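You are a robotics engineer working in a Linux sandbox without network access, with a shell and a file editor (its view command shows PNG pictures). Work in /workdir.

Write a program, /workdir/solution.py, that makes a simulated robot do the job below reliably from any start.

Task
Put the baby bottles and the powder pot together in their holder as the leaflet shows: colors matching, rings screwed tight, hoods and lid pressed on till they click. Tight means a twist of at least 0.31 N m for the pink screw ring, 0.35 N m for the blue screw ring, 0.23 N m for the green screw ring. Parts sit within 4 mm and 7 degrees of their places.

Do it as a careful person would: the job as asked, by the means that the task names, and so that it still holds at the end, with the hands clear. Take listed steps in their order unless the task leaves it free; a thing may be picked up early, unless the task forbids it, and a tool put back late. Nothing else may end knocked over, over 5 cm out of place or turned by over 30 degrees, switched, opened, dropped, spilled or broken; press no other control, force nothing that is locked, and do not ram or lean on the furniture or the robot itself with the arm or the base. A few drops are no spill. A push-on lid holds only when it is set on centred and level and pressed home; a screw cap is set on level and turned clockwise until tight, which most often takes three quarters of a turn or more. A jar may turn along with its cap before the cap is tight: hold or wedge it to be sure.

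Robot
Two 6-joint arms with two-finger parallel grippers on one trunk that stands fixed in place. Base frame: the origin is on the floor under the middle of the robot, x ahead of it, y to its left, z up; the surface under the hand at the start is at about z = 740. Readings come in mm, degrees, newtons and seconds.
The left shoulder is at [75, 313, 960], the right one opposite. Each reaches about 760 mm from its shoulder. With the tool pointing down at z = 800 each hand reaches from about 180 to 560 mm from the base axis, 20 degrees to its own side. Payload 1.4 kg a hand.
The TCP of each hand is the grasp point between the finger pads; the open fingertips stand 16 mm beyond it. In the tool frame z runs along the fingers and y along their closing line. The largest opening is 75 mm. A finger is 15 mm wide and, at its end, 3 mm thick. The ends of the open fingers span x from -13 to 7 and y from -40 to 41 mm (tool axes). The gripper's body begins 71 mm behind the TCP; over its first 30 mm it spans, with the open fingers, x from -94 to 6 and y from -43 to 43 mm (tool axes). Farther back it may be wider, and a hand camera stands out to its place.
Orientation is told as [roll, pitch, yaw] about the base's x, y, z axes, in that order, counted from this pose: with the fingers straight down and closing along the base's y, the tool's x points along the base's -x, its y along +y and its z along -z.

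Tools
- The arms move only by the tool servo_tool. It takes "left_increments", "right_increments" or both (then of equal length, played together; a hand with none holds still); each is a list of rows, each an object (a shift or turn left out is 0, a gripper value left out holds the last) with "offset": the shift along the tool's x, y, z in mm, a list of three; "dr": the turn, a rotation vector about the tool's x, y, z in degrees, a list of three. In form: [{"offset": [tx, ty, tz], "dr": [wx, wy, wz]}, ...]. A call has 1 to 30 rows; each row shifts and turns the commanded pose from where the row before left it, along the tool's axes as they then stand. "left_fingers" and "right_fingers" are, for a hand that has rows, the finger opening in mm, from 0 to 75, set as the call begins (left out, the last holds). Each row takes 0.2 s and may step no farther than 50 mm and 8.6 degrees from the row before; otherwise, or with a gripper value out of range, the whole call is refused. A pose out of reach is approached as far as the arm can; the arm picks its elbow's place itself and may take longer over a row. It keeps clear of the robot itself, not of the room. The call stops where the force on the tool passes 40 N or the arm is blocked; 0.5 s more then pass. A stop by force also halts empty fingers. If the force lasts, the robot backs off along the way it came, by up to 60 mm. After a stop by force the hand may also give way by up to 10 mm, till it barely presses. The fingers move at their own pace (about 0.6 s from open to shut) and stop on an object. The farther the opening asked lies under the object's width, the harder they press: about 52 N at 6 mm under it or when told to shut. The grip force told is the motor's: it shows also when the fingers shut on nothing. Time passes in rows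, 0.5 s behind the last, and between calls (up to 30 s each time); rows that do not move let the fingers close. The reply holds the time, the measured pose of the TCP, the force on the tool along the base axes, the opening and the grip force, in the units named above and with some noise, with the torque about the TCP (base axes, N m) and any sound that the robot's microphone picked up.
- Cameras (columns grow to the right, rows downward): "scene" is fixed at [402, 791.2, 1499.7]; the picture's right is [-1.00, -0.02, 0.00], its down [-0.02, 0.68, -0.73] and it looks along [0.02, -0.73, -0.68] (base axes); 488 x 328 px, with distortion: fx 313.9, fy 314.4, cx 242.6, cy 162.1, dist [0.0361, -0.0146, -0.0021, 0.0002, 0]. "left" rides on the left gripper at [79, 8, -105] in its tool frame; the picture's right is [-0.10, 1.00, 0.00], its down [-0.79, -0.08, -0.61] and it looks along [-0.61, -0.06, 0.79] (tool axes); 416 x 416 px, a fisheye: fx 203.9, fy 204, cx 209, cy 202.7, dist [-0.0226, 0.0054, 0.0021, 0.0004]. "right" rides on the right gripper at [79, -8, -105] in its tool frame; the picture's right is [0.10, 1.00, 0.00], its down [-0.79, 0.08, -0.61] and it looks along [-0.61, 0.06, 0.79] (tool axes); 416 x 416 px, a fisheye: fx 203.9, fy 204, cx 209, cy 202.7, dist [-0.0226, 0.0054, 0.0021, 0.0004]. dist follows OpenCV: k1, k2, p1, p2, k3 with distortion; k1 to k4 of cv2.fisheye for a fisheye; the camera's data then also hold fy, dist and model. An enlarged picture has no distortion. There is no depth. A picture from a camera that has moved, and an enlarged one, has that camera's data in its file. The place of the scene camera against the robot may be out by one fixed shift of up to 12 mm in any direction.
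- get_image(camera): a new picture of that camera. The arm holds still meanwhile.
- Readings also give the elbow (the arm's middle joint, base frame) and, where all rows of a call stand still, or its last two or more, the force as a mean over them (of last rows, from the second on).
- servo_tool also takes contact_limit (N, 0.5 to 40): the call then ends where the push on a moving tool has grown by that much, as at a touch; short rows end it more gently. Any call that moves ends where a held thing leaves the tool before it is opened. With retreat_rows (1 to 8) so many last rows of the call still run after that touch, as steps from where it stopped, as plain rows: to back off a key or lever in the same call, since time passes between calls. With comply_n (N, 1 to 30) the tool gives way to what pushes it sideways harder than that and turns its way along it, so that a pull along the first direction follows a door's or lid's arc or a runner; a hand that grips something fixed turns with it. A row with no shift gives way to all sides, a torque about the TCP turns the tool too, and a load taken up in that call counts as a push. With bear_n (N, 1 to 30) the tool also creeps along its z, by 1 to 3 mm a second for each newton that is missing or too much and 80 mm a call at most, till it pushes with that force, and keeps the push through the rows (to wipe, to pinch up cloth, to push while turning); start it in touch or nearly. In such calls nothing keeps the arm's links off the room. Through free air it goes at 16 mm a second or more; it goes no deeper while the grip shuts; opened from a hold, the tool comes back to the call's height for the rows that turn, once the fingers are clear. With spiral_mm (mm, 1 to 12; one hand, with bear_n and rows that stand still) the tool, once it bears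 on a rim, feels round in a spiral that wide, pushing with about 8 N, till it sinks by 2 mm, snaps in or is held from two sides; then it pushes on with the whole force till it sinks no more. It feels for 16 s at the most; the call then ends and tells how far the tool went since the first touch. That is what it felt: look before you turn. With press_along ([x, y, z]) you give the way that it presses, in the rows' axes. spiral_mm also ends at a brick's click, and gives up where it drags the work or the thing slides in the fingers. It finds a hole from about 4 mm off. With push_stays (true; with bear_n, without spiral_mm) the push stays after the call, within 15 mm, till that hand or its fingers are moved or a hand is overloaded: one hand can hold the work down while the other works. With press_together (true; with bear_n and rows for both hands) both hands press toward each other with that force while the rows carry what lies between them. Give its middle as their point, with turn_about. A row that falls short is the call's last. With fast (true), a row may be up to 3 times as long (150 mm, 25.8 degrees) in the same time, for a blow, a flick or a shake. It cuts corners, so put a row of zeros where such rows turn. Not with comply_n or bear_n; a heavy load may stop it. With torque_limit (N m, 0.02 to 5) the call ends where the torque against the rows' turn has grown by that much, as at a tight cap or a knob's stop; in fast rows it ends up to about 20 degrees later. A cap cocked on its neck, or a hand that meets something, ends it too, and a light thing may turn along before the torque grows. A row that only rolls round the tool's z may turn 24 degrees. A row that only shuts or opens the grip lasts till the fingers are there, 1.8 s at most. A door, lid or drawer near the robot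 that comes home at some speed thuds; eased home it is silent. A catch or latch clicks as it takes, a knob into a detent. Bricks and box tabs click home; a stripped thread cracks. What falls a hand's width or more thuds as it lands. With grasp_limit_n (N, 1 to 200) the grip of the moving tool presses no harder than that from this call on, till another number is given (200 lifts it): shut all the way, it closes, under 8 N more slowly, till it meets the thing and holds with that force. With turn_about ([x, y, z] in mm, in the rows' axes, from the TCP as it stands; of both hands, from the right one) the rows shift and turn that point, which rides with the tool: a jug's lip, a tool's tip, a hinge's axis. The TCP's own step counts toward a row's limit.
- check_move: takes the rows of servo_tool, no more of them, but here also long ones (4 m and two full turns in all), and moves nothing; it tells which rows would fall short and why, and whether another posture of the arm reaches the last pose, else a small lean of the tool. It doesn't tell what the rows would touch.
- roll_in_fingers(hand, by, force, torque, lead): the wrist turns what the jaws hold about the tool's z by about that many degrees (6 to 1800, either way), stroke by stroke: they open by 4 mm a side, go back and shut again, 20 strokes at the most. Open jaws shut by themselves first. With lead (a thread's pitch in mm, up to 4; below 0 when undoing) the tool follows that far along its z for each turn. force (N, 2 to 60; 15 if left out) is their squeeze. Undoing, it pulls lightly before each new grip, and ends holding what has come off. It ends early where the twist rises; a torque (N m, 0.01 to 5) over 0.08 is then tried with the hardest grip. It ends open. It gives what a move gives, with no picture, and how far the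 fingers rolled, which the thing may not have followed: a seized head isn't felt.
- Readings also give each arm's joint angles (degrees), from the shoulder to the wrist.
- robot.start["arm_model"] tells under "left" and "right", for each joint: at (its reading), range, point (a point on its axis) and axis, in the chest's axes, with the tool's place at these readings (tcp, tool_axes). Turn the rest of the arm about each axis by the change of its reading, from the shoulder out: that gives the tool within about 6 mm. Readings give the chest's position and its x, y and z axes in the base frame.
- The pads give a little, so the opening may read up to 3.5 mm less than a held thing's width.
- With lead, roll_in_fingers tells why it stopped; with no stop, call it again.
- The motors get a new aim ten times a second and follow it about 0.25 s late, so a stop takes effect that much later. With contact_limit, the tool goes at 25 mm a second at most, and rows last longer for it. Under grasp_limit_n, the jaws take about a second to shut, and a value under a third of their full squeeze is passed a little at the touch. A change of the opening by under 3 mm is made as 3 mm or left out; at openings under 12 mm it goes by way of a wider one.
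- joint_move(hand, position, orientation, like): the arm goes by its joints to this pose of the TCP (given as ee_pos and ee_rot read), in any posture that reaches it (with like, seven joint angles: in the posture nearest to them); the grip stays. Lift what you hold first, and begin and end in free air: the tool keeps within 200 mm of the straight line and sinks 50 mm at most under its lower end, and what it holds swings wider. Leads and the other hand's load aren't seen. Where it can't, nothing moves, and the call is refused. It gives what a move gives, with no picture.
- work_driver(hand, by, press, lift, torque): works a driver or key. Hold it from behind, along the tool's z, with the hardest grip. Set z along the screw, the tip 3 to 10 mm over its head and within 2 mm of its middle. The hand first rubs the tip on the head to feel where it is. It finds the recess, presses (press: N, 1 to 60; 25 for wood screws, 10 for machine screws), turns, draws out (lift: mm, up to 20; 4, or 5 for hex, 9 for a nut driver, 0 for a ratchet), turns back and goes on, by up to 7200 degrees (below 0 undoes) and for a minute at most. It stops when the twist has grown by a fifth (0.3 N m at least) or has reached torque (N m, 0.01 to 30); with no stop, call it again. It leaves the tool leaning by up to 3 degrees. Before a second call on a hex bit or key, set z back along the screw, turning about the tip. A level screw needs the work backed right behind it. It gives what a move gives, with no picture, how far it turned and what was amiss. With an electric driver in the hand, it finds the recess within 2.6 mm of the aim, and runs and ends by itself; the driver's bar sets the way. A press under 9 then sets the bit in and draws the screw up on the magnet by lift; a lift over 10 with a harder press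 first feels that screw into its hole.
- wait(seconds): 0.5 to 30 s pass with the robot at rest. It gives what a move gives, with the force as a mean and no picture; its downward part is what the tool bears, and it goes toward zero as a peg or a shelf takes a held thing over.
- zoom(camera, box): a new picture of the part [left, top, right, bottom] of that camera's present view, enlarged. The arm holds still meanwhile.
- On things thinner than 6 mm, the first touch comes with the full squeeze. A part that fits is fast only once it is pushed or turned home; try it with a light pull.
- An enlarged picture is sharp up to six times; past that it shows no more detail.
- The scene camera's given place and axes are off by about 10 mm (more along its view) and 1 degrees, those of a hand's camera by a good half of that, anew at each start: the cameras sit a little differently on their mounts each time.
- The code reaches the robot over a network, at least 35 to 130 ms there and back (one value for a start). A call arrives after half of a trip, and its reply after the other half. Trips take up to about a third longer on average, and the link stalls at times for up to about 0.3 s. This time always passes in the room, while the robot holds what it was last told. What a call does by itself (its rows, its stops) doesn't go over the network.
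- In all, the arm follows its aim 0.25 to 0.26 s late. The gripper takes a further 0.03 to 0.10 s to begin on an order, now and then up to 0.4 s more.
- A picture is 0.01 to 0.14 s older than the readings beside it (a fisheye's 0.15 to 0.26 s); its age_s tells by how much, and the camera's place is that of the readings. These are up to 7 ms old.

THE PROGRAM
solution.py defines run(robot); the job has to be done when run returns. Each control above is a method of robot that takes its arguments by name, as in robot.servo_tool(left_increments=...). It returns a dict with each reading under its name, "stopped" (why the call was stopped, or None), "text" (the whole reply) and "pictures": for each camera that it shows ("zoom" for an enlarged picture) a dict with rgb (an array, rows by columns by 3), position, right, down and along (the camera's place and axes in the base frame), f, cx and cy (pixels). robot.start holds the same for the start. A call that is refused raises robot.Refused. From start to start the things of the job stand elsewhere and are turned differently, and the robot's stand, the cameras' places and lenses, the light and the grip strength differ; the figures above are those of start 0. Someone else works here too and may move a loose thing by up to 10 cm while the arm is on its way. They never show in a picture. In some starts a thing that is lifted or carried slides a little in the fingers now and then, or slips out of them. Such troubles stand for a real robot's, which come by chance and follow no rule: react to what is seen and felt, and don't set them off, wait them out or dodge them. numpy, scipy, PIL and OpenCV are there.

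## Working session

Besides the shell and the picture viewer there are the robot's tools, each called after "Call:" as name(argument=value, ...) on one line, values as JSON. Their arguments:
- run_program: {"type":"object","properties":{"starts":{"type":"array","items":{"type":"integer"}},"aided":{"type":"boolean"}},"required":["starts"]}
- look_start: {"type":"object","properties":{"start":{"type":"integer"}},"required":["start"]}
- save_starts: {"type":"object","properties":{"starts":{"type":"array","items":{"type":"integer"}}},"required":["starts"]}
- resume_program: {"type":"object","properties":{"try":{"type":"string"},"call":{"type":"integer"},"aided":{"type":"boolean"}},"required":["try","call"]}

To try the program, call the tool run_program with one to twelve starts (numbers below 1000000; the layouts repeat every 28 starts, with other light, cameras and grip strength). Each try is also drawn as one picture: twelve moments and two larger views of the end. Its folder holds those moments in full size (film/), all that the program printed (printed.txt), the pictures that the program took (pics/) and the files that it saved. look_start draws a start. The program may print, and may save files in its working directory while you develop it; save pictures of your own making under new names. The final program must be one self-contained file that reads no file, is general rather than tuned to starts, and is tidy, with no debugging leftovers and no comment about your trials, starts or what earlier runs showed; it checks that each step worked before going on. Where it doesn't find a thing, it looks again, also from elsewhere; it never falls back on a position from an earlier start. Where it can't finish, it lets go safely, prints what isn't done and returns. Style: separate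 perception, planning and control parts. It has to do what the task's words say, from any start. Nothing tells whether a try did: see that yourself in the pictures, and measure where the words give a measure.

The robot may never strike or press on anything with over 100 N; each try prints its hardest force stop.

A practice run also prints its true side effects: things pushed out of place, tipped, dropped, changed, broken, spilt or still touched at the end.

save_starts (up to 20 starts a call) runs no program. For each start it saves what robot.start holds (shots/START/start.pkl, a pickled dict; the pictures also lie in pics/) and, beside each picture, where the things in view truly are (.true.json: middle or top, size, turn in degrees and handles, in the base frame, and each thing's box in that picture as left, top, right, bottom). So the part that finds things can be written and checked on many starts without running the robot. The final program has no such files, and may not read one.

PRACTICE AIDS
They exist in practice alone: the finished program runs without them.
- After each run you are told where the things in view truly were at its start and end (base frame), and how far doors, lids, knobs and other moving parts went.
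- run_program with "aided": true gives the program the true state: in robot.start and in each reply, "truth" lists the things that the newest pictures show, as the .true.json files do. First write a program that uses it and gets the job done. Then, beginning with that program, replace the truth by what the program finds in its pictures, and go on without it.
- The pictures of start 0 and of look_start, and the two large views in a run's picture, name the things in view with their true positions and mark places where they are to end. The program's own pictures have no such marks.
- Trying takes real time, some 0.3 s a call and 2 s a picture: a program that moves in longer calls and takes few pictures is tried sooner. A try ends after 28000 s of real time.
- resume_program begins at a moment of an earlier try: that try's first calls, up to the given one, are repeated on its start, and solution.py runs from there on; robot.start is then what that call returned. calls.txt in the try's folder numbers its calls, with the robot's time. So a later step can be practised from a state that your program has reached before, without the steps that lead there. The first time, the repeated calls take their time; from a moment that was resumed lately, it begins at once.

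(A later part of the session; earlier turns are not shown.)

```bash
cd /workdir; cat src/j_job.py
```

```text
# =============================================================================
# The job
# =============================================================================

# Where a hand looks from in a survey: its bearing and reach from the arm's base, its height, lean and roll.
SURVEY = ((0, 260, 1000, 8, 0), (20, 250, 1000, 8, 70), (35, 300, 1015, 14, 0), (22, 470, 1025, 24, -70),
          (15, 470, 1025, 24, 80), (0, 460, 1025, 20, 0), (-15, 470, 1025, 24, -80), (-22, 470, 1025, 24, 70),
          (-35, 300, 1015, 14, 0), (-20, 250, 1000, 8, -70))
FINGER_REGION = [95, 115, 325, 345]
TIGHT = {"pink": 0.31, "blue": 0.35, "green": 0.23}
RING_PUSH = 18.0   # a ring binds unless it is pushed onto its bottle
THREAD = 860.0   # how far a ring is turned to be sure that it is down
SQUEEZE = 19.0   # how far it is then turned against the steadied bottle, with the teat's rim giving way
PUSH_ON = ("hood", "lid")
BARE = ("well", "bottle", "pot")   # tops that are best located together with their well
ATTEMPTS = 5
MOST_STEPS = 110


def survey_joints(hand, bearing, reach, height, lean, roll):
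    position = flat(arm_base(hand)) + reach * direction(bearing) + height * Z
    return inverse_kinematics(hand, pose(position, tool_rotation(bearing, lean) @ about(2, roll)))


def parking_pose(hand):
    return pose([230.0, 470.0 * SIDE[hand], 1000.0], tool_rotation(35.0 * SIDE[hand], 0.0))


def attempt(action, *arguments):
    try:
        action(*arguments)
    except Mishap as mishap:
        print(f"{action.__name__.replace('_', ' ')}: {mishap}")


class Job:
    """Takes the leaflet's steps one by one, and looks at or feels the outcome of each.

    fast holds the feeders that are tight and the hoods and lid that have clicked. unsure is set when things
    may lie elsewhere than is known; doubted are parts that may no longer be on their stacks.
    """

    def __init__(self, robot):
        self.body = Body(robot)
        self.arms = self.body.arms
        self.parts, self.doubted, self.fast = [], [], set()
        self.planner = self.hold = None
        self.failures, self.hops = Counter(), Counter()
        self.surveys, self.unsure, self.holder_set = 0, False, False

    @property
    def missing(self):
        return lacking(self.parts, self.planner.stacks if self.planner else STACKS)

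    # ----- Looking -----

    def fit_cameras(self):
        """Finds how the cameras sit on the hands, from pictures of the fingers."""
        self.body.move({hand: [survey_joints(hand, *SURVEY[0])] for hand in SIDE})
        shots = {hand: [] for hand in SIDE}
        for opening in (WIDEST, 24.0):
            self.body.play(dict.fromkeys(SIDE, 3 * [pose()]), left_fingers=opening, right_fingers=opening)
            for hand, arm in self.arms.items():
                shots[hand].append((arm.enlarged(FINGER_REGION), arm.opening))
        for hand, arm in self.arms.items():
            arm.model.mount = fit_mount(arm.model.mount, shots[hand])

    def survey(self):
        """Wide pictures of the whole table, from other places each time."""
        pictures, swing, way = [], 5.0 * (self.surveys % 3 - 3 * (self.surveys % 3 == 2)), (-1) ** self.surveys
        self.surveys += 1
        for bearing, reach, height, lean, roll in SURVEY:
            routes = {hand: [survey_joints(hand, bearing + swing, reach, height, lean, way * roll)] for hand in SIDE}
            if self.body.move(routes, left_fingers=4, right_fingers=4) not in (None, FELL_SHORT):
                raise Mishap("an arm was stopped while looking round")
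            pictures += [arm.picture() for arm in self.arms.values()]
        return pictures

    def take_stock(self):
        pictures = [Picture(self.body.reply["pictures"][hand], arm) for hand, arm in self.arms.items()]
        self.fit_cameras()
        for picture in pictures:
            picture.locate()
        while self.missing and self.surveys < 2 or not self.parts and self.surveys < 4:
            pictures += self.survey()
            found = take_stock(pictures)
            self.parts[:] = found if any(part.kind == "well" for part in found) else []
        if not self.parts:
            raise Mishap("the holder was not found")
        for part in self.parts:
            part.pose = grounded(part)
        models = {hand: arm.model for hand, arm in self.arms.items()}
        self.planner = Planner(models, Room(pictures, self.parts), self.parts)

    def look_round(self):
        """Looks over the whole table again for parts that have moved or fallen."""
        for arm in self.arms.values():
            self.park(arm)
        pictures = self.survey()
        for picture in pictures:
            review(picture, self.parts, [])
        for part in [p for p in self.parts if p.loose]:
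            if len(cross_check(pictures, [part], self.planner.others(part))) < 2:
                self.parts.remove(part)
        known = [part for part in self.parts if part not in self.doubted]
        for part in seek(pictures, lacking(known, self.planner.stacks), known, True):
            if any(length(flat(p.centre - part.centre)) < 20 for p in self.doubted):
                continue
            if (part.kind, part.colour) not in self.missing:
                self.parts.remove(next(p for p in self.doubted if p.name == part.name and p in self.parts))
            self.parts.append(part.at(grounded(part)))
        self.unsure, self.doubted = False, []

    def glance(self, arm):
        """Follows what has moved within the hand's view; tells how far the holder has."""
        carried = self.carried()
        before = np.array([well.foot for well in self.planner.wells])
        review(arm.picture(), self.parts, carried)
        moved = length(np.array([well.foot for well in self.planner.wells]) - before).max()
        self.holder_set &= moved < 30
        return moved

    def carried(self):
        """The parts in the hand, with their poses brought up to date."""
        if self.hold is None:
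            return []
        load = self.planner.moving_with(self.hold.part)
        shift_all(load, self.arms[self.hold.hand].tool @ self.hold.inside @ inverse(self.hold.part.pose))
        return load

    def look_at(self, arm, part):
        """The part as it is seen from close by."""
        sighting = judge(arm.close_up([part], 16), part, 12.0, self.planner.others(part), 2.0)
        if sighting.score < 0.35:
            self.unsure = True
            raise Mishap("it is not where it was seen before")
        return sighting.part

    def look_at_held(self, arm):
        hold = self.hold
        self.carried()
        found, score = fit_held(arm.close_up([hold.part], 12), hold.part, self.planner.others(hold.part))
        if score > 0.3:
            hold.inside = inverse(arm.tool) @ found.pose

    def look_at_stack(self, arm, stack):
        """Where a stack's foot would be under its top, as that is seen from close by; None if it is not seen."""
        self.carried()
        bare = stack[-1].kind in BARE
        shown = stack if bare else stack[1:]
        picture, others = arm.close_up(shown, 12), self.planner.others(*shown)
        fit = fit_parts(picture, shown, 10.0, (10, 10, 2.0), 0.0 if bare else (1.5, 1.5, 0), others)
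        top = shown[-1].at(fit.motion @ shown[-1].pose)
        there = fit.quality > 0.25 and (bare or overlap(picture, top, others) > 0.3)
        return stack[0].foot + top.centre - shown[-1].centre if there else None

    def look_at_seat(self, arm, well, seat):
        """The seat's place as it is seen from just over it, in one picture with the held part."""
        hold, stack = self.hold, self.planner.stack(well)
        self.carried()
        offset = seat - hold.part.seated(well).foot - hold.handling.early * Z
        stack = stack if stack[-1].kind in BARE else stack[1:]
        shown = [part.at(shifted(part.pose, offset)) for part in stack]
        picture = arm.close_up([hold.part, *shown], 8, seat[2] - 55)
        others = self.planner.others(*stack, hold.part)
        found, score = fit_held(picture, hold.part, others + shown)
        if score > 0.5:
            hold.inside = inverse(arm.tool) @ found.pose
        fit = fit_parts(picture, shown, 6.0, (4, 4, 2.0), 0.0, others + self.carried())
        shift = apply(fit.motion, seat) - seat
        return seat + shift * (fit.quality > 0.45 and length(flat(shift)) < 7 and abs(shift[2]) < 5)

    def doubt(self, stack):
        self.unsure, self.doubted = True, stack[1:]
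        return Mishap(f"the {stack[-1].name} is not where it was seen before")

    # ----- Moving -----

    def park(self, arm):
        if length((arm.tool - parking_pose(arm.hand))[:3, 3]) > 25:
            self.follow(arm, parking_pose(arm.hand), arm.opening)

    def travel(self, arm, tool, opening=None):
        """Takes the tool through the air to a pose, with the other arm out of the way."""
        for other in self.arms.values():
            if other is not arm:
                self.park(other)
        self.follow(arm, tool, opening)

    def follow(self, arm, tool, opening):
        hold = self.hold if self.hold and self.hold.hand == arm.hand else None
        obstacles = self.planner.others(*self.carried()) if hold else self.parts
        level = hold and hold.part.kind != "vent" and min(hold.part.axis[2], (tool @ hold.inside)[2, 2]) > 0.9
        upright = hold.inside[:3, 2] if level else None
        goal = arm.model.nearest(tool)
        if joint_room(goal) < -2:
            raise Mishap("it is out of reach")
        route = self.planner.route(arm.hand, arm.q, goal, max(opening or 0, arm.opening), obstacles,
                                   hold.skin if hold else np.zeros((0, 3)), upright)
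        fingers = {} if hold else {arm.hand + "_fingers": float(np.clip(opening, 0, WIDEST))}
        self.check(arm, arm.move(route, 30.0 if hold else 42.0, **fingers))

    def check(self, arm, stopped=None):
        """Makes sure that a move has met nothing and that the hand still holds what it held."""
        if self.hold and self.hold.hand == arm.hand and arm.opening < 0.5 * self.hold.handling.width:
            self.carried()
            self.hold.part.pose = self.hold.origin
            self.hold, self.unsure = None, True
            raise Mishap("it slipped out of the fingers")
        if stopped:
            self.unsure = True
            raise Mishap(f"the {arm.hand} arm was stopped")

    def rise(self, arm, height, **options):
        """Takes the tool straight up or down, as far as the arm reaches."""
        tools = shifted(arm.tool, np.linspace(0, height, 6)[:, None] * Z)
        reached = np.flatnonzero(joint_room(arm.model.nearest(tools)) > -1)
        if len(reached) and reached[-1]:
            stopped = arm.line(tools[reached[-1]], **options)
            self.check(arm, None if options else stopped)
            if height > 0:
                arm.adapt(2.5)

    def descend(self, arm, tool, height):
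        """Lowers the open hand to a pose, with a halt at which the arm's droop is felt."""
        self.check(arm, arm.line(shifted(tool, 0.7 * height * Z), shifted(tool, 14 * Z), speed=14.0, rest=2))
        for within in (2.5, 2.8, 3.2, 4.0, 5.5):
            arm.adapt()
            self.check(arm, arm.line(tool, speed=7.0, rest=2))
            if abs(arm.tool[2, 3] - tool[2, 3]) < within:
                arm.centre(np.zeros(3), tool[:3, 3], 1.8)
            if np.abs(arm.tool - tool)[:3, 3].max() < within:
                return
        raise Mishap("the hand does not get to it")

    def release(self, arm, height):
        opening = self.hold.handling.opening
        self.hold = None
        arm.open(opening)
        self.rise(arm, height)

    # ----- Taking and setting down -----

    def take(self, arm, carry):
        """Grips a part and lifts it. Tells False, with nothing touched, if things have moved since the plan."""
        part, handling, height = carry.part, carry.handling, approach_height(carry.part)
        planned = part.frame @ carry.grasp
        self.travel(arm, shifted(planned, height * Z), handling.opening)
        self.glance(arm)
        if length((part.frame @ carry.grasp - planned)[:3, 3]) > 30:
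            return False
        seen = self.look_at(arm, part)
        shift_all(self.planner.moving_with(part), grounded(seen) @ inverse(part.pose))
        if not self.planner.still_fits(carry):
            return False
        tool = seen.frame @ carry.grasp
        self.descend(arm, tool, height)
        arm.shut(handling)
        if abs(arm.opening - handling.width) > (8 if part.shape.soft else 4):
            arm.open(handling.opening)
            self.rise(arm, height)
            raise Mishap("the fingers did not get hold of it")
        inside = inverse(arm.tool) @ seen.frame
        inside = shifted(inside, -(inverse(arm.tool) @ tool)[1, 3] * Y)
        self.hold, part.well = Hold(arm.hand, part, handling, inside, inside, part.pose), None
        self.rise(arm, height)
        return True

    def lay_down(self, arm, end):
        """Puts what the hand holds on the table."""
        hold = self.hold
        self.check(arm, arm.line(shifted(end, 25 * Z), shifted(end, 2.5 * Z), speed=12.0))
        if hold.handling.force > 24:
            arm.push(hold.foot, 5)
        rest = hold.part.at(arm.tool @ hold.inside)
        rest.pose = shifted(rest.frame, (TABLE - rest.at(rest.frame).skin[:, 2].min()) * Z)
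        shift_all(self.carried(), rest.pose @ inverse(hold.part.pose))
        self.release(arm, approach_height(rest))

    def relay(self, arm, goal):
        """Brings what the hand holds to a resting place."""
        for look in (True, False):
            end = self.planner.stance(self.hold, goal, arm.tool)
            if end is None:
                raise Mishap("there is no room to put it down")
            if look:
                self.travel(arm, shifted(end, 45 * Z))
                self.glance(arm)
                if goal.kind != "well":
                    self.look_at_held(arm)
        self.travel(arm, shifted(end, 40 * Z))
        self.lay_down(arm, end)

    def seat_stance(self, arm, well):
        end = self.planner.stance(self.hold, self.hold.part.seated(well), arm.tool)
        if end is None:
            raise Mishap("its place can't be reached")
        return end

    def sight_seat(self, arm, well):
        """Looks at the held part and at its stack; tells the tool's pose at the seat."""
        hold, stack, tried = self.hold, self.planner.stack(well), []
        for _ in range(4):
            hover = shifted(self.seat_stance(arm, well), hold.handling.lift * Z)
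            tried.append(self.planner.viewpoint(hold, hover, stack[-1], tried))
            self.travel(arm, tried[-1])
            if self.glance(arm) > 25:
                continue
            self.look_at_held(arm)
            foot = self.look_at_stack(arm, stack)
            if foot is not None:
                return shifted(self.seat_stance(arm, well), foot - well.foot)
        raise self.doubt(stack)

    def lower_on(self, arm, well, end, aside):
        """Lowers the held part onto its seat, or that far aside of it; tells the seat's place."""
        hold, handling, kind = self.hold, self.hold.handling, self.hold.part.kind
        seat = apply(end, hold.foot)
        self.travel(arm, shifted(end, handling.lift * Z))
        self.check(arm, arm.line(shifted(end, handling.gate * Z), speed=10.0, rest=2))
        arm.adapt(0.8)
        seat = self.look_at_seat(arm, well, seat)
        point = apply(hold.inside, hold.part.shape.centre * (kind == "vent"))
        arm.centre(point, seat + aside * unit(flat(arm.tool[:3, 0])), 0.7)
        self.check(arm, arm.line(shifted(arm.tool, (seat - apply(arm.tool, hold.foot))[2] * Z), speed=6.0, rest=1))
        if kind in ("vent", "teat"):
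            self.look_at_held(arm)
        else:
            self.check(arm, arm.push(hold.foot, 5))
            if not self.is_down(arm, seat):
                arm.feel_round()
                self.check(arm)
        return seat

    def is_down(self, arm, seat):
        there = arm.tool @ self.hold.inside
        return there[2, 3] - seat[2] < self.hold.handling.leeway and angle_between(there[:3, 2], Z) < 12

    def clicked(self, heard):
        """Whether there has been a click since that many sounds were heard."""
        return any("snap" in sound or "click" in sound for sound in self.body.sounds[heard:])

    def press(self, arm, point, heard):
        """Presses down ever harder at a point in tool axes, till there is a click; tells if there was one."""
        first = apply(arm.tool, point)
        for force in (11, 17, 22, 27, 32):
            strayed = length((apply(arm.tool, point) - first) * [1.0, 1.0, 0.5]) > 8
            if self.clicked(heard) or strayed or arm.push(point, force):
                break
        arm.relax()
        return self.clicked(heard)

    def seat(self, arm, well):
        """Sets what the hand holds in its place, and presses it home if it is a hood or the lid."""
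        part, lift, heard = self.hold.part, self.hold.handling.lift, len(self.body.sounds)
        for aside in (0.0, 0.0, 2.0, -2.0):
            seat = self.lower_on(arm, well, self.sight_seat(arm, well), aside)
            if self.is_down(arm, seat) or part.kind in PUSH_ON and self.clicked(heard):
                break
            self.rise(arm, lift)
        else:
            raise Mishap("it does not go into its place")
        if part.kind in PUSH_ON and self.press(arm, self.hold.foot, heard):
            self.fast.add(part)
        part.pose, part.well = part.seated(well).pose, well
        self.release(arm, max(lift, 50.0))
        if part.kind not in PUSH_ON or part not in self.fast:
            self.inspect(arm, part, seat - HANDLING["vent"].early * (part.kind == "vent") * Z)

    def inspect(self, arm, part, seat):
        """Makes sure that a part sits on its seat; one that does not counts as loose again."""
        expected = part.at(pose(seat))
        found, score = fit_seated(arm.close_up([expected], 16), expected, self.planner.others(part))
        miss = (found.centre - expected.centre) / (2.0 if part.kind == "vent" else 1.0)
        askew = angle_between(found.axis, Z) > (16 if part.kind == "vent" else 8)
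        high = miss[2] > HANDLING[part.kind].leeway + 2 and part.kind != "ring"   # screwing will show that
        if score > 0.35 and length(flat(miss)) < 10 and not high and not askew:
            return
        self.hops[part] += 1
        part.pose, part.well = shifted(found.pose, flat(part.foot - seat)), None
        self.unsure |= score < 0.35
        raise Mishap("it does not sit right")

    def carry(self, carry):
        arm = self.arms[carry.hand]
        if not self.take(arm, carry):
            self.failures[carry.part.name] += 0.4
        elif carry.goal.well:
            self.seat(arm, carry.goal.well)
        else:
            self.hops[carry.part] += 1
            self.relay(arm, carry.goal)
            self.holder_set |= carry.part.kind == "well"

    # ----- Screwing and pressing -----

    def screw(self, arm, stroke):
        """One stroke: grips the ring and turns it under a push."""
        handling = HANDLING["ring"]
        arm.shut(handling)
        if abs(arm.opening - handling.width) > 4:
            raise Mishap("the fingers did not get hold of it")
        self.check(arm, arm.push(handling.depth * Z, RING_PUSH))
        self.check(arm, arm.move(arm.model.joints(stroke[1:]), 47.0, pushing=True))
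        arm.open(handling.opening)

    def screw_down(self, ring):
        """Turns a ring till the bottle turns along in its well; from then on the stack is one feeder."""
        hand, stroke = self.planner.somehow(self.planner.stroke, ring)
        arm, handling, stack = self.arms[hand], HANDLING["ring"], self.planner.stack(ring.well)
        self.travel(arm, shifted(stroke[0], handling.lift * Z), handling.opening)
        if self.glance(arm) > 20:
            return
        seen, score = fit_tilted(arm.close_up([ring], 12), ring.at(shifted(ring.pose, 4 * Z)),
                                 self.planner.others(ring), 10.0, (10, 10, 3), 0.0)
        if score < 0.35:
            raise self.doubt(stack)
        stroke = shifted(self.planner.stroke(ring, [hand])[1], flat(seen.foot - ring.foot))
        self.travel(arm, shifted(stroke[0], handling.lift * Z), handling.opening)
        self.descend(arm, stroke[0], handling.lift)
        for count in range(int(np.ceil(THREAD / (10 * len(stroke) - 10)))):
            if count:
                self.check(arm, arm.move(arm.model.joints(stroke[::-1]), 47.0))
            self.screw(arm, stroke)
        self.rise(arm, handling.lift)
        self.parts[:] = self.planner.others(*stack[1:]) + [Part("feeder", ring.colour, pose()).seated(ring.well)]
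        self.planner.stacks[ring.colour] = ("feeder", "hood")

    def steady(self, helper, grip):
        """The second hand looks at the feeder that the first one holds, and grips its body."""
        feeder, = self.carried()
        self.check(helper, helper.line(grip @ pose(-60 * Z), speed=20.0))
        seen, score = fit_tilted(helper.close_up([feeder], 12), feeder, self.planner.others(feeder), 14.0, 8, 2.0)
        if score < 0.3:
            raise Mishap("the second hand does not see it")
        grip = shifted(grip, apply(seen.pose, STEADYING.height * Z) - apply(grip, STEADYING.depth * Z))
        self.check(helper, helper.line(grip @ pose(-40 * Z), grip, speed=10.0))
        helper.centre(np.zeros(3), grip[:3, 3], 1.8)
        helper.shut(STEADYING)
        if abs(helper.opening - STEADYING.width) > 4:
            raise Mishap("the second hand did not get hold of it")

    def twist(self, arm, helper):
        """Turns the ring of a steadied feeder well past the torque asked for; tells if it got there.

        The joints' friction adds to the torque read at the ring and takes from that read at the bottle.
        """
        feeder, = self.carried()
        axis, centre, tight = feeder.axis, feeder.centre, TIGHT[feeder.colour]
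        efforts = {own.hand: (apply(inverse(own.tool), centre), way * RING_PUSH * axis, way * (2 * tight + 0.1) * axis)
                   for own, way in ((arm, -1), (helper, 1))}
        firsts, turns, idle, most = (arm.tool, helper.tool), np.zeros(2), 0.0, 0.0
        self.check(arm, self.body.exert(efforts))
        for _ in range(int(TWIST / 4)):
            step = np.clip(idle + SQUEEZE + 2 - np.ptp(turns), 3, 6)
            goal = turned(firsts[0], turn(-min(turns[0] + step, TWIST) * axis), centre)
            self.check(arm, arm.line(goal, speed=12.0, rest=2, pushing=True))
            turns = np.array([turn_vector(first[:3, :3] @ own.tool[:3, :3].T) @ axis
                              for own, first in zip((arm, helper), firsts)])
            felt = np.subtract(arm.reading("ft_torque"), helper.reading("ft_torque")) @ axis / 2
            most = max(most, felt)
            idle = np.ptp(turns) if most < 0.2 else idle
            if np.ptp(turns) - idle > SQUEEZE + 7 * (most < 1.5 * tight + 0.1) or felt > 1.1:
                break
        return most > 1.35 * tight + 0.08

    def tighten(self, feeder):
        """Lifts a feeder out of its well, tightens its ring between both hands and puts it back."""
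        well, carry = feeder.well, self.planner.somehow(self.planner.lifting, feeder)
        arm, helper = self.arms[carry.hand], self.arms[OTHER[carry.hand]]
        if carry.part is not feeder:
            return self.carry(carry)
        if not self.take(arm, carry):
            raise Mishap("it has moved")
        self.look_at_held(arm)
        tool, grip = self.planner.meeting(self.hold)
        self.travel(arm, tool)
        self.look_at_held(arm)
        self.follow(helper, grip @ pose(-STAND_OFF * Z), WIDEST)
        try:
            self.steady(helper, grip)
            if self.twist(arm, helper):
                self.fast.add(feeder)
        finally:
            self.body.exert({arm.hand: IDLE, helper.hand: IDLE})
            helper.open(WIDEST)
            helper.line(helper.tool @ pose(-45 * Z), grip @ pose(-STAND_OFF * Z), speed=20.0)
        self.seat(arm, well)
        if feeder not in self.fast:
            raise Mishap("it does not get tight")

    def press_home(self, part):
        """Presses on the top of a hood or lid that has not clicked yet; if that fails, it is to be set on anew."""
        hand, tool = self.planner.touch(part)
        arm, heard = self.arms[hand], len(self.body.sounds)
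        self.travel(arm, shifted(tool, 40 * Z), 0.0)
        if self.glance(arm) > 20:
            return
        seat = self.look_at_stack(arm, [part.well, part])
        if seat is None:
            raise self.doubt([part.well, part])
        tool = shifted(self.planner.touch(part)[1], flat(seat - part.well.foot))
        self.check(arm, arm.line(tool, speed=10.0))
        clicked = self.press(arm, FINGERTIP * Z, heard)
        self.rise(arm, 40.0)
        if not clicked:
            part.well = None
            raise Mishap("it does not click")
        self.fast.add(part)

    # ----- The steps in their order -----

    def done(self, part):
        return not part.loose and (part in self.fast or part.kind not in PUSH_ON + ("ring", "feeder"))

    def next_part(self):
        """The first part in the leaflet's order that is not done and whose stack is ready for it."""
        ready = []
        for part in self.parts:
            if self.done(part) or self.failures[part.name] >= ATTEMPTS * (2 if part.kind in ("vent", "teat") else 1):
                continue
            well = part.well or self.planner.well_for(part)
            below = [p for p in self.planner.stack(well)[1:] if p is not part and self.done(p)]
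            if len(below) == self.planner.stacks[well.colour].index(part.kind):
                ready.append(part)
        return min(ready, default=None,
                   key=lambda p: (STEPS.index(p.kind), p.loose, -self.hops[p], strain(p.centre).min()))

    def prepare(self):
        """The carry that has to come before the holder is filled, if there is one."""
        if any(part.well for part in self.parts) or self.failures["holder"] >= ATTEMPTS:
            self.planner.site = self.planner.wells
            return None
        carry = None if self.holder_set else self.planner.somehow(self.planner.holder_carry)
        if carry is None:
            self.holder_set, self.planner.site = True, self.planner.wells
        return carry or self.planner.somehow(self.planner.rescue)

    def step(self):
        """Takes the next step; tells False when there is none left."""
        name, carry, self.planner.grace = "holder", None, 0.0
        for arm in self.arms.values():
            arm.command = None
        try:
            if self.unsure:
                self.look_round()
            carry = self.prepare()
            if carry is None:
                part = self.next_part()
                if part is None:
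                    self.unsure = bool(self.missing) and self.surveys < 6
                    return self.unsure
                name = part.name
                if not part.loose:
                    {"ring": self.screw_down, "feeder": self.tighten}.get(part.kind, self.press_home)(part)
                    return True
                carry = self.planner.somehow(self.planner.next_carry, part, self.hops[part])
            self.carry(carry)
        except Mishap as mishap:
            print(f"{name}: {mishap}")
            self.failures[name] += 1
            self.planner.failed += [carry] if carry else []
            self.let_go()
        return True

    def put_away(self, arm):
        end = self.planner.refuge(self.hold, arm.tool)
        if end is None:
            raise Mishap("there is no room to put it down")
        self.travel(arm, shifted(end, 40 * Z))
        self.lay_down(arm, end)

    def put_aside(self, arm):
        """Takes what the hand holds, as it hangs there, over a free place and lowers it."""
        self.carried()
        for ways in itertools.islice(self.planner.resting_places(self.hold.part), 40):
            tool = shifted(arm.tool, flat(ways[0].centre - self.hold.part.centre)) if ways else None
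            if ways and joint_room(arm.model.joints(tool)) > 5:
                self.travel(arm, tool)
                break
        self.put_down_here(arm)

    def put_down_here(self, arm):
        """Lowers what the hand holds till it touches something."""
        self.rise(arm, TABLE - min(part.skin[:, 2].min() for part in self.carried()), contact_limit=8)
        self.unsure = True
        self.release(arm, 60.0)

    def withdraw(self, arm):
        self.hold = None
        if arm.tool[2, 3] < TABLE + 190:
            if arm.reading("grasp_force") > 2:
                arm.open(min(arm.opening + 14, WIDEST))
            self.rise(arm, 55.0)

    def let_go(self):
        """Puts down whatever a hand holds and takes the hands clear of the parts."""
        for remedy in (self.put_away, self.put_aside, self.put_down_here):
            if self.hold:
                attempt(remedy, self.arms[self.hold.hand])
        for arm in self.arms.values():
            attempt(self.withdraw, arm)

    def assemble(self):
        self.take_stock()
        for _ in range(MOST_STEPS):
            if not self.step():
                break
        for arm in self.arms.values():
            attempt(self.park, arm)

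    def report(self):
        undone = [f"{colour} {kind} (not found)" for kind, colour in self.missing]
        undone += [part.name for part in self.parts if not self.done(part)]
        print("Not done: " + ", ".join(undone) if undone else "All parts are in their places, tight and clicked.")


def run(robot):
    job = Job(robot)
    attempt(job.assemble)
    job.report()
```

```bash
cd /workdir; cat src/i_control.py; cat exp/z_log.py exp/zz.py
```

```text
# =============================================================================
# Control
# =============================================================================

FELL_SHORT = "it fell short"
IDLE = np.zeros((3, 3))


def read_pose(reply, hand):
    rotation = Rotation.from_euler("xyz", reply[hand + "_ee_rot"], degrees=True).as_matrix()
    return pose(reply[hand + "_ee_pos"], rotation @ DOWN)


def read_joints(reply, hand):
    """The joint angles, sharpened by the finer reading of the TCP."""
    q = np.delete(np.array(reply[hand + "_joint angles"], float), 2)
    told, reckoned = read_pose(reply, hand), forward(hand, q)
    miss = np.r_[told[:3, 3] - reckoned[:3, 3], turn_vector(told[:3, :3] @ reckoned[:3, :3].T)]
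    weight = 1 / np.array([0.1, 0.1, 0.1, 0.07, 0.07, 0.07])
    slope = weight[:, None] * jacobian(hand, q)
    return q + np.linalg.solve(slope.T @ slope + np.eye(6) / 0.06 ** 2, slope.T @ (weight * miss))


def steps_between(poses):
    """The steps from pose to pose, cut up where they are too long for a row."""
    steps = []
    for step in inverse(poses[:-1]) @ poses[1:]:
        count = int(max(length(step[:3, 3]) / 49.0, length(turn_vector(step[:3, :3])) / 8.5)) + 1
        marks = blend(pose(), step, np.linspace(0, 1, count + 1))
        steps += list(inverse(marks[:-1]) @ marks[1:])
    return steps


class Arm:
    """One arm with its readings. Its joints trail their aims by friction, droop, and give under the tool's effort.

    All three are made up for here. An effort is a point in tool axes, a force exerted there, and a torque.
    """

    def __init__(self, body, hand):
        self.body, self.hand = body, hand
        picture = body.reply["pictures"][hand]
        self.lens = Lens(picture)
        self.model = ArmModel(hand, inverse(read_pose(body.reply, hand)) @ camera_pose(picture))
        self.q, self.command = read_joints(body.reply, hand), None
        self.slack, self.way, self.droop = np.zeros((3, 6))
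        self.effort = IDLE
        self.trail = np.array([0.25, 0.7, 0.4, 0.55, 0.45, 0.5])

    @property
    def tool(self):
        return self.model.tool(self.q, self.slack)

    @property
    def opening(self):
        return self.reading("gripper_width")

    @property
    def aim(self):
        """The joint angles that the motors are now told to hold."""
        q = inverse_kinematics(self.hand, self.command)
        return np.where(np.isnan(q), self.q, q)

    def reading(self, name):
        return self.body.reply[f"{self.hand}_{name}"]

    def torques(self, q):
        return joint_torques(self.hand, q, *self.effort)

    def note(self, way):
        q = read_joints(self.body.reply, self.hand) - FLEX * self.torques(self.q)
        self.slack = np.where(way != 0, way, np.clip(self.slack + (q - self.q) / 0.3, -1, 1))
        self.q = q

    def lag(self, most):
        """How much more than expected the joints that have last moved lag behind their aims.

        That tells nothing under an effort, or with the elbow nearly straight.
        """
        surprise = np.clip(self.aim - self.q - self.droop - self.trail * self.way, -most, most)
        return surprise * (self.way != 0) * (self.effort is IDLE and self.aim[2] > 22)

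    def learn(self):
        surprise = self.lag(0.8)
        self.droop = self.droop + 0.15 * surprise
        self.trail = np.clip(self.trail + 0.15 * surprise * self.way, 0.1, 1.3)

    def adapt(self, most=1.2):
        """Fits the droop to the present posture and load; for an arm that has come to rest in free air."""
        if self.command is not None:
            self.droop = np.clip(self.droop + self.lag(most), -2.2, 2.2)

    def relax(self):
        """Ends the tool's effort. After a stop the commanded pose is not known; it is set to the measured one then."""
        if self.command is not None and self.effort is not IDLE:
            self.body.exert({self.hand: IDLE})
        if self.command is None:
            self.command, self.way, self.effort = read_pose(self.body.reply, self.hand), np.zeros(6), IDLE
            with suppress(Mishap):   # it is refused close to the other hand
                self.body.call("joint_move", hand=self.hand, position=self.reading("ee_pos"),
                               orientation=self.reading("ee_rot"), like=self.reading("joint angles"))

    def exerting(self, effort):
        """The steps of the commanded pose that change the tool's effort where it stands."""
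        if self.command is None:
            self.relax()
        before, self.effort = self.torques(self.q), effort
        aims = self.aim + np.linspace(0, 1, 5)[:, None] * GIVE * (self.torques(self.q) - before)
        aims = np.clip(aims[1:], JOINT_MIN, JOINT_MAX)
        return steps_between(np.concatenate([self.command[None], forward(self.hand, aims)]))

    def steps(self, route, speed, pushing):
        """The steps of the commanded pose that lead the joints along a route; notes the way that each last moves."""
        if self.command is None or not pushing:
            self.relax()
        path = paced(self.hand, np.vstack([self.q, route]), speed)
        ways, way, turning = [], np.zeros(6), self.q.copy()
        for q in path:
            moved = (np.abs(q - turning) > 0.12) | ((q - turning) * way > 0)
            way = np.where(moved, np.sign(q - turning), way)
            turning = np.where(moved, q, turning)
            ways.append(way)
        aims = path + self.droop + self.trail * np.array(ways) + GIVE * self.torques(path)
        aims, self.way = np.clip(aims, JOINT_MIN, JOINT_MAX), way
        return steps_between(np.concatenate([self.command[None], forward(self.hand, aims)]))

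    def move(self, route, speed=40.0, **options):
        """Follows a route; a soft part that gives way in the grip stops the arm as if lost, so it goes on then."""
        for _ in range(3):
            stopped = self.body.move({self.hand: route}, speed, **options)
            if "left the tool" not in (stopped or ""):
                break
            route = route[min(length(np.array(route) - self.q).argmin() + 1, len(route) - 1):]
        return stopped

    def line(self, *tools, speed=22.0, **options):
        """Moves the tool straight from pose to pose; tells why it stopped, if it did."""
        ends = [self.tool, *tools]
        path = self.model.nearest(np.concatenate([blend(a, b, np.linspace(0.2, 1, 5)) for a, b in zip(ends, tools)]))
        reached = joint_room(path) > -2
        if not reached[-1]:
            raise Mishap("it is out of reach")
        return self.move(path[reached], speed, **options)

    def centre(self, point, target, within):
        """Brings a point in tool axes over a target with the wrist's joints, which have the least friction."""
        before = np.inf
        for _ in range(4):
            miss = (target - apply(self.tool, point))[:2]
            if not within < length(miss) < before + 0.7:
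                break
            before = length(miss)
            self.relax()
            slope = jacobian(self.hand, self.q, apply(forward(self.hand, self.q), point))[:2, 3:5]
            change = np.clip(np.linalg.solve(slope.T @ slope + 0.2 * np.eye(2), slope.T @ miss), -1.5, 1.5)
            resting, change = self.aim - self.trail * self.way, np.r_[0, 0, 0, change, 0]
            self.way = way = np.sign(change) * (np.abs(change) > 0.1)
            goal = np.where(way != 0, self.q + change + self.droop + self.trail * way, resting)
            run_up = goal - way * (2 * self.trail + 0.9)
            commands = forward(self.hand, np.array([self.aim, run_up, run_up, (run_up + goal) / 2, goal, goal]))
            self.body.play({self.hand: steps_between(commands)}, {self.hand: way})

    def hold(self, rows, **options):
        return self.body.play({self.hand: rows * [pose()]}, **options)

    def open(self, width):
        self.relax()
        self.hold(2, **{self.hand + "_fingers": float(width)})

    def shut(self, handling):
        self.hold(6, grasp_limit_n=handling.force, **{self.hand + "_fingers": handling.least})

    def push(self, point, force):
        """Pushes straight down at a point in tool axes, which has to be in touch; tells why it stopped, if it did."""
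        return self.body.exert({self.hand: (point, -force * Z, 0.0)})

    def feel_round(self):
        """Lets the tool, which bears on a rim, seek the opening in a spiral."""
        self.hold(4, bear_n=8, press_along=(-self.tool[2, :3]).tolist(), spiral_mm=4)
        self.command = None

    def picture(self):
        return Picture(self.body.call("get_image", camera=self.hand)["pictures"][self.hand], self)

    def enlarged(self, region):
        return self.body.call("zoom", camera=self.hand, box=region)["pictures"]["zoom"]

    def close_up(self, parts, margin, floor=0.0):
        return Picture(self.enlarged(framing(self.lens, self.tool @ self.model.mount, parts, margin, floor)), self)


class Body:
    """The robot's controls, with the state of both arms kept up to date. sounds is all that it has heard."""

    def __init__(self, robot):
        self.robot, self.reply, self.sounds = robot, robot.start, []
        self.arms = {hand: Arm(self, hand) for hand in SIDE}

    def call(self, control, ways=None, **arguments):
        try:
            reply = getattr(self.robot, control)(**arguments)
        except self.robot.Refused as refusal:
            raise Mishap(f"a call was refused ({refusal})") from refusal
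        if reply.get("heard"):
            self.sounds.append(str(reply["heard"]))
        if "left_ee_pos" in reply:
            self.reply = reply
            for hand, arm in self.arms.items():
                arm.note((ways or {}).get(hand, np.zeros(6)))
        return reply

    def play(self, steps, ways=None, **options):
        """Plays a list of steps for each moving hand; tells why it stopped, if it did."""
        count = max(len(own) for own in steps.values())
        for first in range(0, count, 30):
            chunks = {hand: [*own, *count * [pose()]][first:min(first + 30, count)] for hand, own in steps.items()}
            rows = {hand + "_increments": [{"offset": step[:3, 3].tolist(), "dr": turn_vector(step[:3, :3]).tolist()}
                                           for step in chunk] for hand, chunk in chunks.items()}
            stopped = self.call("servo_tool", ways, **rows, **options)["stopped"]
            for hand, chunk in chunks.items():
                arm = self.arms[hand]
                known = arm.command is not None and not stopped
                arm.command = np.linalg.multi_dot([arm.command, *chunk]) if known else None
            if stopped:
                return stopped
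        return None

    def exert(self, efforts):
        """Changes the effort of each given hand; tells why it stopped, if it did."""
        return self.play({hand: self.arms[hand].exerting(effort) + 2 * [pose()] for hand, effort in efforts.items()})

    def move(self, routes, speed=40.0, rest=0, pushing=False, **options):
        """Moves each hand through its list of joint angles and rests some rows; tells why it stopped, if it did."""
        steps = {hand: self.arms[hand].steps(route, speed, pushing) + rest * [pose()] for hand, route in routes.items()}
        stopped = self.play(steps, {hand: self.arms[hand].way for hand in routes}, **options)
        for hand in () if stopped else routes:
            arm = self.arms[hand]
            wanted, there = forward(hand, routes[hand][-1]), forward(hand, arm.q)
            if np.abs(arm.q - routes[hand][-1]).max() > 3.5 and not pushing:
                arm.command, arm.droop = None, arm.droop / 2
            else:
                arm.learn()
            miss = (there - wanted)[:3, 3] * [1.0, 1.0, 0.55]   # a load makes the arm sag
            if length(miss) > 26 or length(turn_vector(wanted[:3, :3].T @ there[:3, :3])) > 7 + 5 * pushing:
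                arm.command, stopped = None, FELL_SHORT
        return stopped


# ---------------------------------------------------------------- development log
import pickle, time as _time, functools, traceback, os, copy
np.set_printoptions(precision=1, suppress=True, linewidth=220)
_LOG = open('log.txt', 'w'); _PICS = open('looks.pkl', 'wb'); _S = dict(calls=0, job=None, depth=0, pics=0, truth=None)
def log(*a):
    j = _S['job']; t = j.body.reply['time'] if j else 0
    print('%6.1f #%d' % (t, _S['calls']), '  ' * _S['depth'], *a, file=_LOG, flush=True)
def _lean(T): return int(round(np.degrees(np.arcsin(-T[2, 0]))))
def _fmt(v):
    if isinstance(v, Part): return '%s@%s/%.0f' % (v.name, v.centre.round(1), angle_between(v.axis, Z))
    if isinstance(v, Arm): return v.hand[0].upper()
    if isinstance(v, Carry): return 'Carry(%s %s%s lean %d -> %s %s lean %d cost %.1f)' % (v.hand, _fmt(v.part), '' if v.handling is HANDLING[v.part.kind] else ' SPARE', _lean(v.part.frame @ v.grasp), 'seat' if v.goal.well else 'rest', v.goal.centre.round(), _lean(v.end), v.cost)
    if isinstance(v, np.ndarray) and v.shape == (4, 4): return 'T%s yaw %d lean %d' % (v[:3, 3].round(1), heading(-v[:3, 0]), _lean(v))
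    if isinstance(v, np.ndarray): return str(v.round(1)) if v.size < 7 else 'arr%s' % (v.shape,)
    if isinstance(v, (tuple, list)): return '(' + ', '.join(_fmt(x) for x in v[:5]) + ')'
    if isinstance(v, float): return '%.2f' % v
    if isinstance(v, Picture): return 'pic%d' % getattr(v, 'number', -1)
    if isinstance(v, Fit): return 'Fit q%.2f s%.2f' % (v.quality, v.share)
    if isinstance(v, Sighting): return 'Sight %.2f %s' % (v.score, _fmt(v.part))
    return str(v)[:60]
def _wrap(cls, name, after=None):
    f = getattr(cls, name)
    @functools.wraps(f)
    def g(self, *a, **k):
        log(name, *[_fmt(x) for x in a]); _S['depth'] += 1
        try: r = f(self, *a, **k)
        except Mishap as e: log('MISHAP', e); raise
        finally: _S['depth'] -= 1
        extra = after(self, *a) if after else ''
        if r is not None or extra: log(' ', name, '->', _fmt(r), extra or '')
        return r
    setattr(cls, name, g)
def _true(point, n=1):
    T = _S['truth'] or []
    T = sorted(T, key=lambda t: length(np.array(t['centre']) - point))[:n]
    return ' '.join('[%s %s yaw %s tilt %s z%s]' % (t['name'], t['centre'], t['yaw'], t['tilt'], t['foot_top_z']) for t in T)
_call = Body.call
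def _logged_call(self, control, ways=None, **k):
    r = _call(self, control, ways, **k); _S['calls'] += 1
    if r.get('truth'): _S['truth'] = r['truth']
    if control == 'servo_tool':
        special = {x: (v if isinstance(v, bool) else np.round(v, 2)) for x, v in k.items() if not x.endswith(('increments','along'))}
        for h in SIDE:
            if h + '_increments' in k and (r['stopped'] or r.get('heard') or set(special) - {'left_fingers', 'right_fingers'}):
                a = self.arms[h]
                log('.', h[0], len(k[h + '_increments']), ' '.join('%s=%s' % x for x in special.items()), _fmt(a.tool), 'F', r.get(h + '_mean force', r[h + '_ft_force']), 'M', r[h + '_ft_torque'], 'w', a.opening, 'gf', r[h + '_grasp_force'], r.get('heard') or '', (r['stopped'] or '')[:70],
                    {x: v for x, v in r.items() if not x.startswith(('left', 'right', 'chest', 'stop')) and x not in ('stopped', 'text', 'time', 'truth', 'pictures', 'heard')} or '')
    return r
Body.call = _logged_call
_pinit = Picture.__init__
def _logged_picture(self, data, arm):
    _pinit(self, data, arm); j = _S['job']; self.number = _S['pics']; _S['pics'] += 1
    d = dict(data); d['rgb'] = cv2.imencode('.png', data['rgb'])[1]
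    parts = [(p.kind, p.colour, p.pose, j.parts.index(p.well) if p.well else None) for p in j.parts] if j else []
    pickle.dump(dict(n=self.number, data=d, hand=arm.hand, q=arm.q, slack=arm.slack, w=arm.opening, model=dict(arm.model.__dict__), parts=parts, truth=_S['truth'], held=j.parts.index(j.hold.part) if j and j.hold else None), _PICS); _PICS.flush()
Picture.__init__ = _logged_picture
def _wrapf(name, show):
    f = globals()[name]
    def g(*a, **k):
        r = f(*a, **k); s = show(r, *a)
        if s: log('~', name, s)
        return r
    globals()[name] = g
_wrapf('fit_tilted', lambda r, pic, part, *a: '%s %s d%s score %.2f %s' % (_fmt(pic), _fmt(r[0]), (r[0].centre - part.centre).round(1), r[1], _true(r[0].centre)))
_wrapf('overlap', lambda r, pic, part, *a: part.well is not None and not pic.lens.fisheye and _S['job'].hold is not None and '%s %.2f' % (part.kind, r))
_wrapf('judge', lambda r, pic, part, *a: not pic.lens.fisheye and '%s %s d%s %s' % (_fmt(pic), _fmt(r), (r.part.centre - part.centre).round(1), _true(r.part.centre)))
_wrapf('fit_parts', lambda r, pic, parts, *a: not pic.lens.fisheye and (len(parts) > 1 or parts[0].kind == 'well' or np.array_equal(a[1], (10, 10, 2.0)) or np.array_equal(a[1], (4, 4, 2.0))) and _S['job'] and _S['job'].planner and '%s %s %s d%s' % (_fmt(pic), [p.kind for p in parts], _fmt(r), (apply(r.motion, parts[-1].centre) - parts[-1].centre).round(1)))
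_review = review
def review(picture, parts, carried):
    before = [p.centre for p in parts]; gone = _review(picture, parts, carried)
    moved = ['%s %s' % (p.name, (p.centre - b).round()) for p, b in zip(parts, before) if length(p.centre - b) > 9]
    if moved or gone: log('~ review', _fmt(picture), 'moved', moved, 'gone', [p.name for p in gone])
    return gone
for _n in ('take_stock', 'look_round', 'take', 'relay', 'seat', 'sight_seat', 'press', 'tighten', 'screw_down', 'steady', 'twist', 'press_home', 'let_go', 'lower_on', 'inspect', 'put_away', 'put_aside', 'put_down_here'):
    _wrap(Job, _n)
_wrap(Job, 'look_at_held', lambda j, arm: 'inside %s axis %s' % (j.hold.inside[:3, 3].round(1), (100 * j.hold.inside[:3, 2]).round()))
_lo = Job.is_down
def _lower(self, arm, seat):
    r = _lo(self, arm, seat); log('  is_down', r); log('  lowered', ((arm.tool @ self.hold.inside)[:3, 3] - seat).round(1)); return r
Job.is_down = _lower
_ls = Job.look_at_seat
def _look_at_seat(self, arm, well, seat):
    n = _S['pics']; r = _ls(self, arm, well, seat); log('GATE pic%d' % n, self.hold.part.kind, 'prior', seat.round(2).tolist(), 'd', (r - seat).round(1)); return r
Job.look_at_seat = _look_at_seat
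_ex = Body.exert
def _exert(self, efforts):
    r = _ex(self, efforts)
    for h, e in efforts.items():
        a = self.arms[h]; log('. push', h[0], '%.0f' % length(e[1]), _fmt(a.tool), 'F', a.reading('ft_force'), 'w', a.opening, self.reply.get('heard') or '', r or '')
    return r
Body.exert = _exert
_ds = Job.descend
def _descend(self, arm, tool, height):
    c = _S['calls']
    try: _ds(self, arm, tool, height)
    finally: log('DESC', (arm.tool - tool)[:3, 3].round(1), 'q3 %.0f' % arm.q[2], 'droop', arm.droop.round(1), 'calls', _S['calls'] - c, 'grace', self.planner.grace)
Job.descend = _descend
_mv = Body.move
def _move(self, routes, *a, **k):
    r = _mv(self, routes, *a, **k)
    if r == FELL_SHORT: log('SHORT', {h: (self.arms[h].q - routes[h][-1]).round(1) for h in routes}, {h: self.arms[h].q for h in routes})
    return r
Body.move = _move
_centre = Arm.centre
def _logged_centre(self, point, target, within):
    a = (target - apply(self.tool, point)).round(1); c = _S['calls']; _centre(self, point, target, within)
    log('centre', a, '->', (target - apply(self.tool, point)).round(1), _S['calls'] - c)
Arm.centre = _logged_centre
_step = Job.step
def _logged_step(self):
    state = {k: v for k, v in self.__dict__.items() if k not in ('body', 'arms')}
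    arms = {h: {k: v for k, v in a.__dict__.items() if k != 'body'} for h, a in self.arms.items()}
    def plain(o):
        return o
    if not os.path.exists('room.pkl'): pickle.dump(self.planner.room.__dict__, open('room.pkl', 'wb'))
    P = self.parts
    pickle.dump(dict(parts=[(p.kind, p.colour, p.pose, P.index(p.well) if p.well else None, p in self.fast, self.hops[p]) for p in P], front=self.planner.front,
                     failures=dict(self.failures), surveys=self.surveys, unsure=self.unsure, holder_set=self.holder_set,
                     arms={h: dict(model=dict(a.model.__dict__), lens=dict(a.lens.__dict__), q=a.q, slack=a.slack, droop=a.droop, trail=a.trail) for h, a in self.arms.items()}),
                open('state_%d.pkl' % _S['calls'], 'wb'))
    log('=== step, cpu %.0f' % _time.process_time())
    if STOP_AT and STOP_AT(self): return False
    return _step(self)
Job.step = _logged_step
STOP_AT = lambda job: sum(job.failures.values()) > 7; RESUME = None; AIDED = True
def _resumed(robot, folder, call):
    st = pickle.load(open(f'{folder}/state_{call}.pkl', 'rb')); first = robot.start
    start = pickle.load(open('/workdir/shots/0/start.pkl', 'rb'))
    robot.start = dict(robot.wait(seconds=0.5), pictures=start['pictures']); job = Job(robot); _S['calls'] = call + 1
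    for h, a in job.arms.items():
        d = st['arms'][h]; a.model.__dict__.update(d['model']); a.lens.__dict__.update(d['lens']); a.slack, a.droop, a.trail = d['slack'], d['droop'], d['trail']
    job.parts[:] = [Part(*p[:3]) for p in st['parts']]
    for p, (_, _, _, w, fast, hops) in zip(job.parts, st['parts']):
        p.well = None if w is None else job.parts[w]; job.hops[p] = hops
        if fast: job.fast.add(p)
    room = Room.__new__(Room); room.__dict__ = pickle.load(open(f'{folder}/room.pkl', 'rb'))
    job.planner = Planner({h: a.model for h, a in job.arms.items()}, room, job.parts); job.planner.front = st['front']
    job.surveys, job.unsure, job.holder_set = st['surveys'], st['unsure'], st['holder_set']
    job.take_stock = lambda: None
    return job
def run(robot):
    job = _resumed(robot, *RESUME) if RESUME else Job(robot); _S['job'] = job
    try: job.assemble()
    except Mishap as mishap: print(f"Stopping: {mishap}")
    except Exception: traceback.print_exc(file=_LOG); _LOG.flush(); print(traceback.format_exc()[-900:])
    job.report(); print('time %.0f calls %d cpu %.0f' % (job.body.reply['time'], _S['calls'], _time.process_time()))

def yaws(job, arm, tag, colour):
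    T=job.body.call('get_image',camera='scene').get('truth')
    if not T: return
    d={t['name']:t for t in T}
    r,b=d.get(colour+' screw ring'),d.get(colour+' baby bottle')
    s = 'TRUE %s' % tag
    if r and b: s+=' ring %s tilt %s/%s yaw %s/%s rel %s' % (r['centre'],r['tilt'],b['tilt'],r['yaw'],b['yaw'],(b['yaw']-r['yaw'])%360)
    else: s+=' '+str(list(d))[:200]
    log(s)
_tw = Job.twist
def _twist(self, arm, helper):
    c=self.hold.part.colour; first=inverse(helper.tool) @ arm.tool; axis=self.hold.inside[:3,2]
    if AIDED: yaws(self, arm, 'before', c)
    ax=self.hold.part.axis; t0=arm.tool
    def line(*a, **k):
        r = Arm.line(arm, *a, **k)
        log('TW rel %.1f torque %.2f helper %.2f push %.1f moved' % (-turn_vector((inverse(first) @ inverse(helper.tool) @ arm.tool)[:3, :3]) @ axis, arm.reading("ft_torque") @ ax, helper.reading("ft_torque") @ ax, arm.reading("ft_force") @ ax), (arm.tool-t0)[:3,3].round(), helper.opening, r)
        return r
    arm.line = line
    try: r = _tw(self, arm, helper)
    finally: del arm.line
    if AIDED: yaws(self, arm, 'after', c)
    return r
Job.twist = _twist

_sc = Job.screw
def _screw(self, arm, stroke):
    def move(*a, **k):
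        r = Arm.move(arm, *a, **k); log('SCREW end', (arm.tool-stroke[-1])[:3,3].round(1), turn_vector(stroke[-1][:3,:3].T@arm.tool[:3,:3]).round(1), 'F', arm.reading('ft_force'), 'M', arm.reading('ft_torque'), arm.opening, r); return r
    arm.move = move
    try: _sc(self, arm, stroke)
    finally: del arm.move
Job.screw = _screw
```

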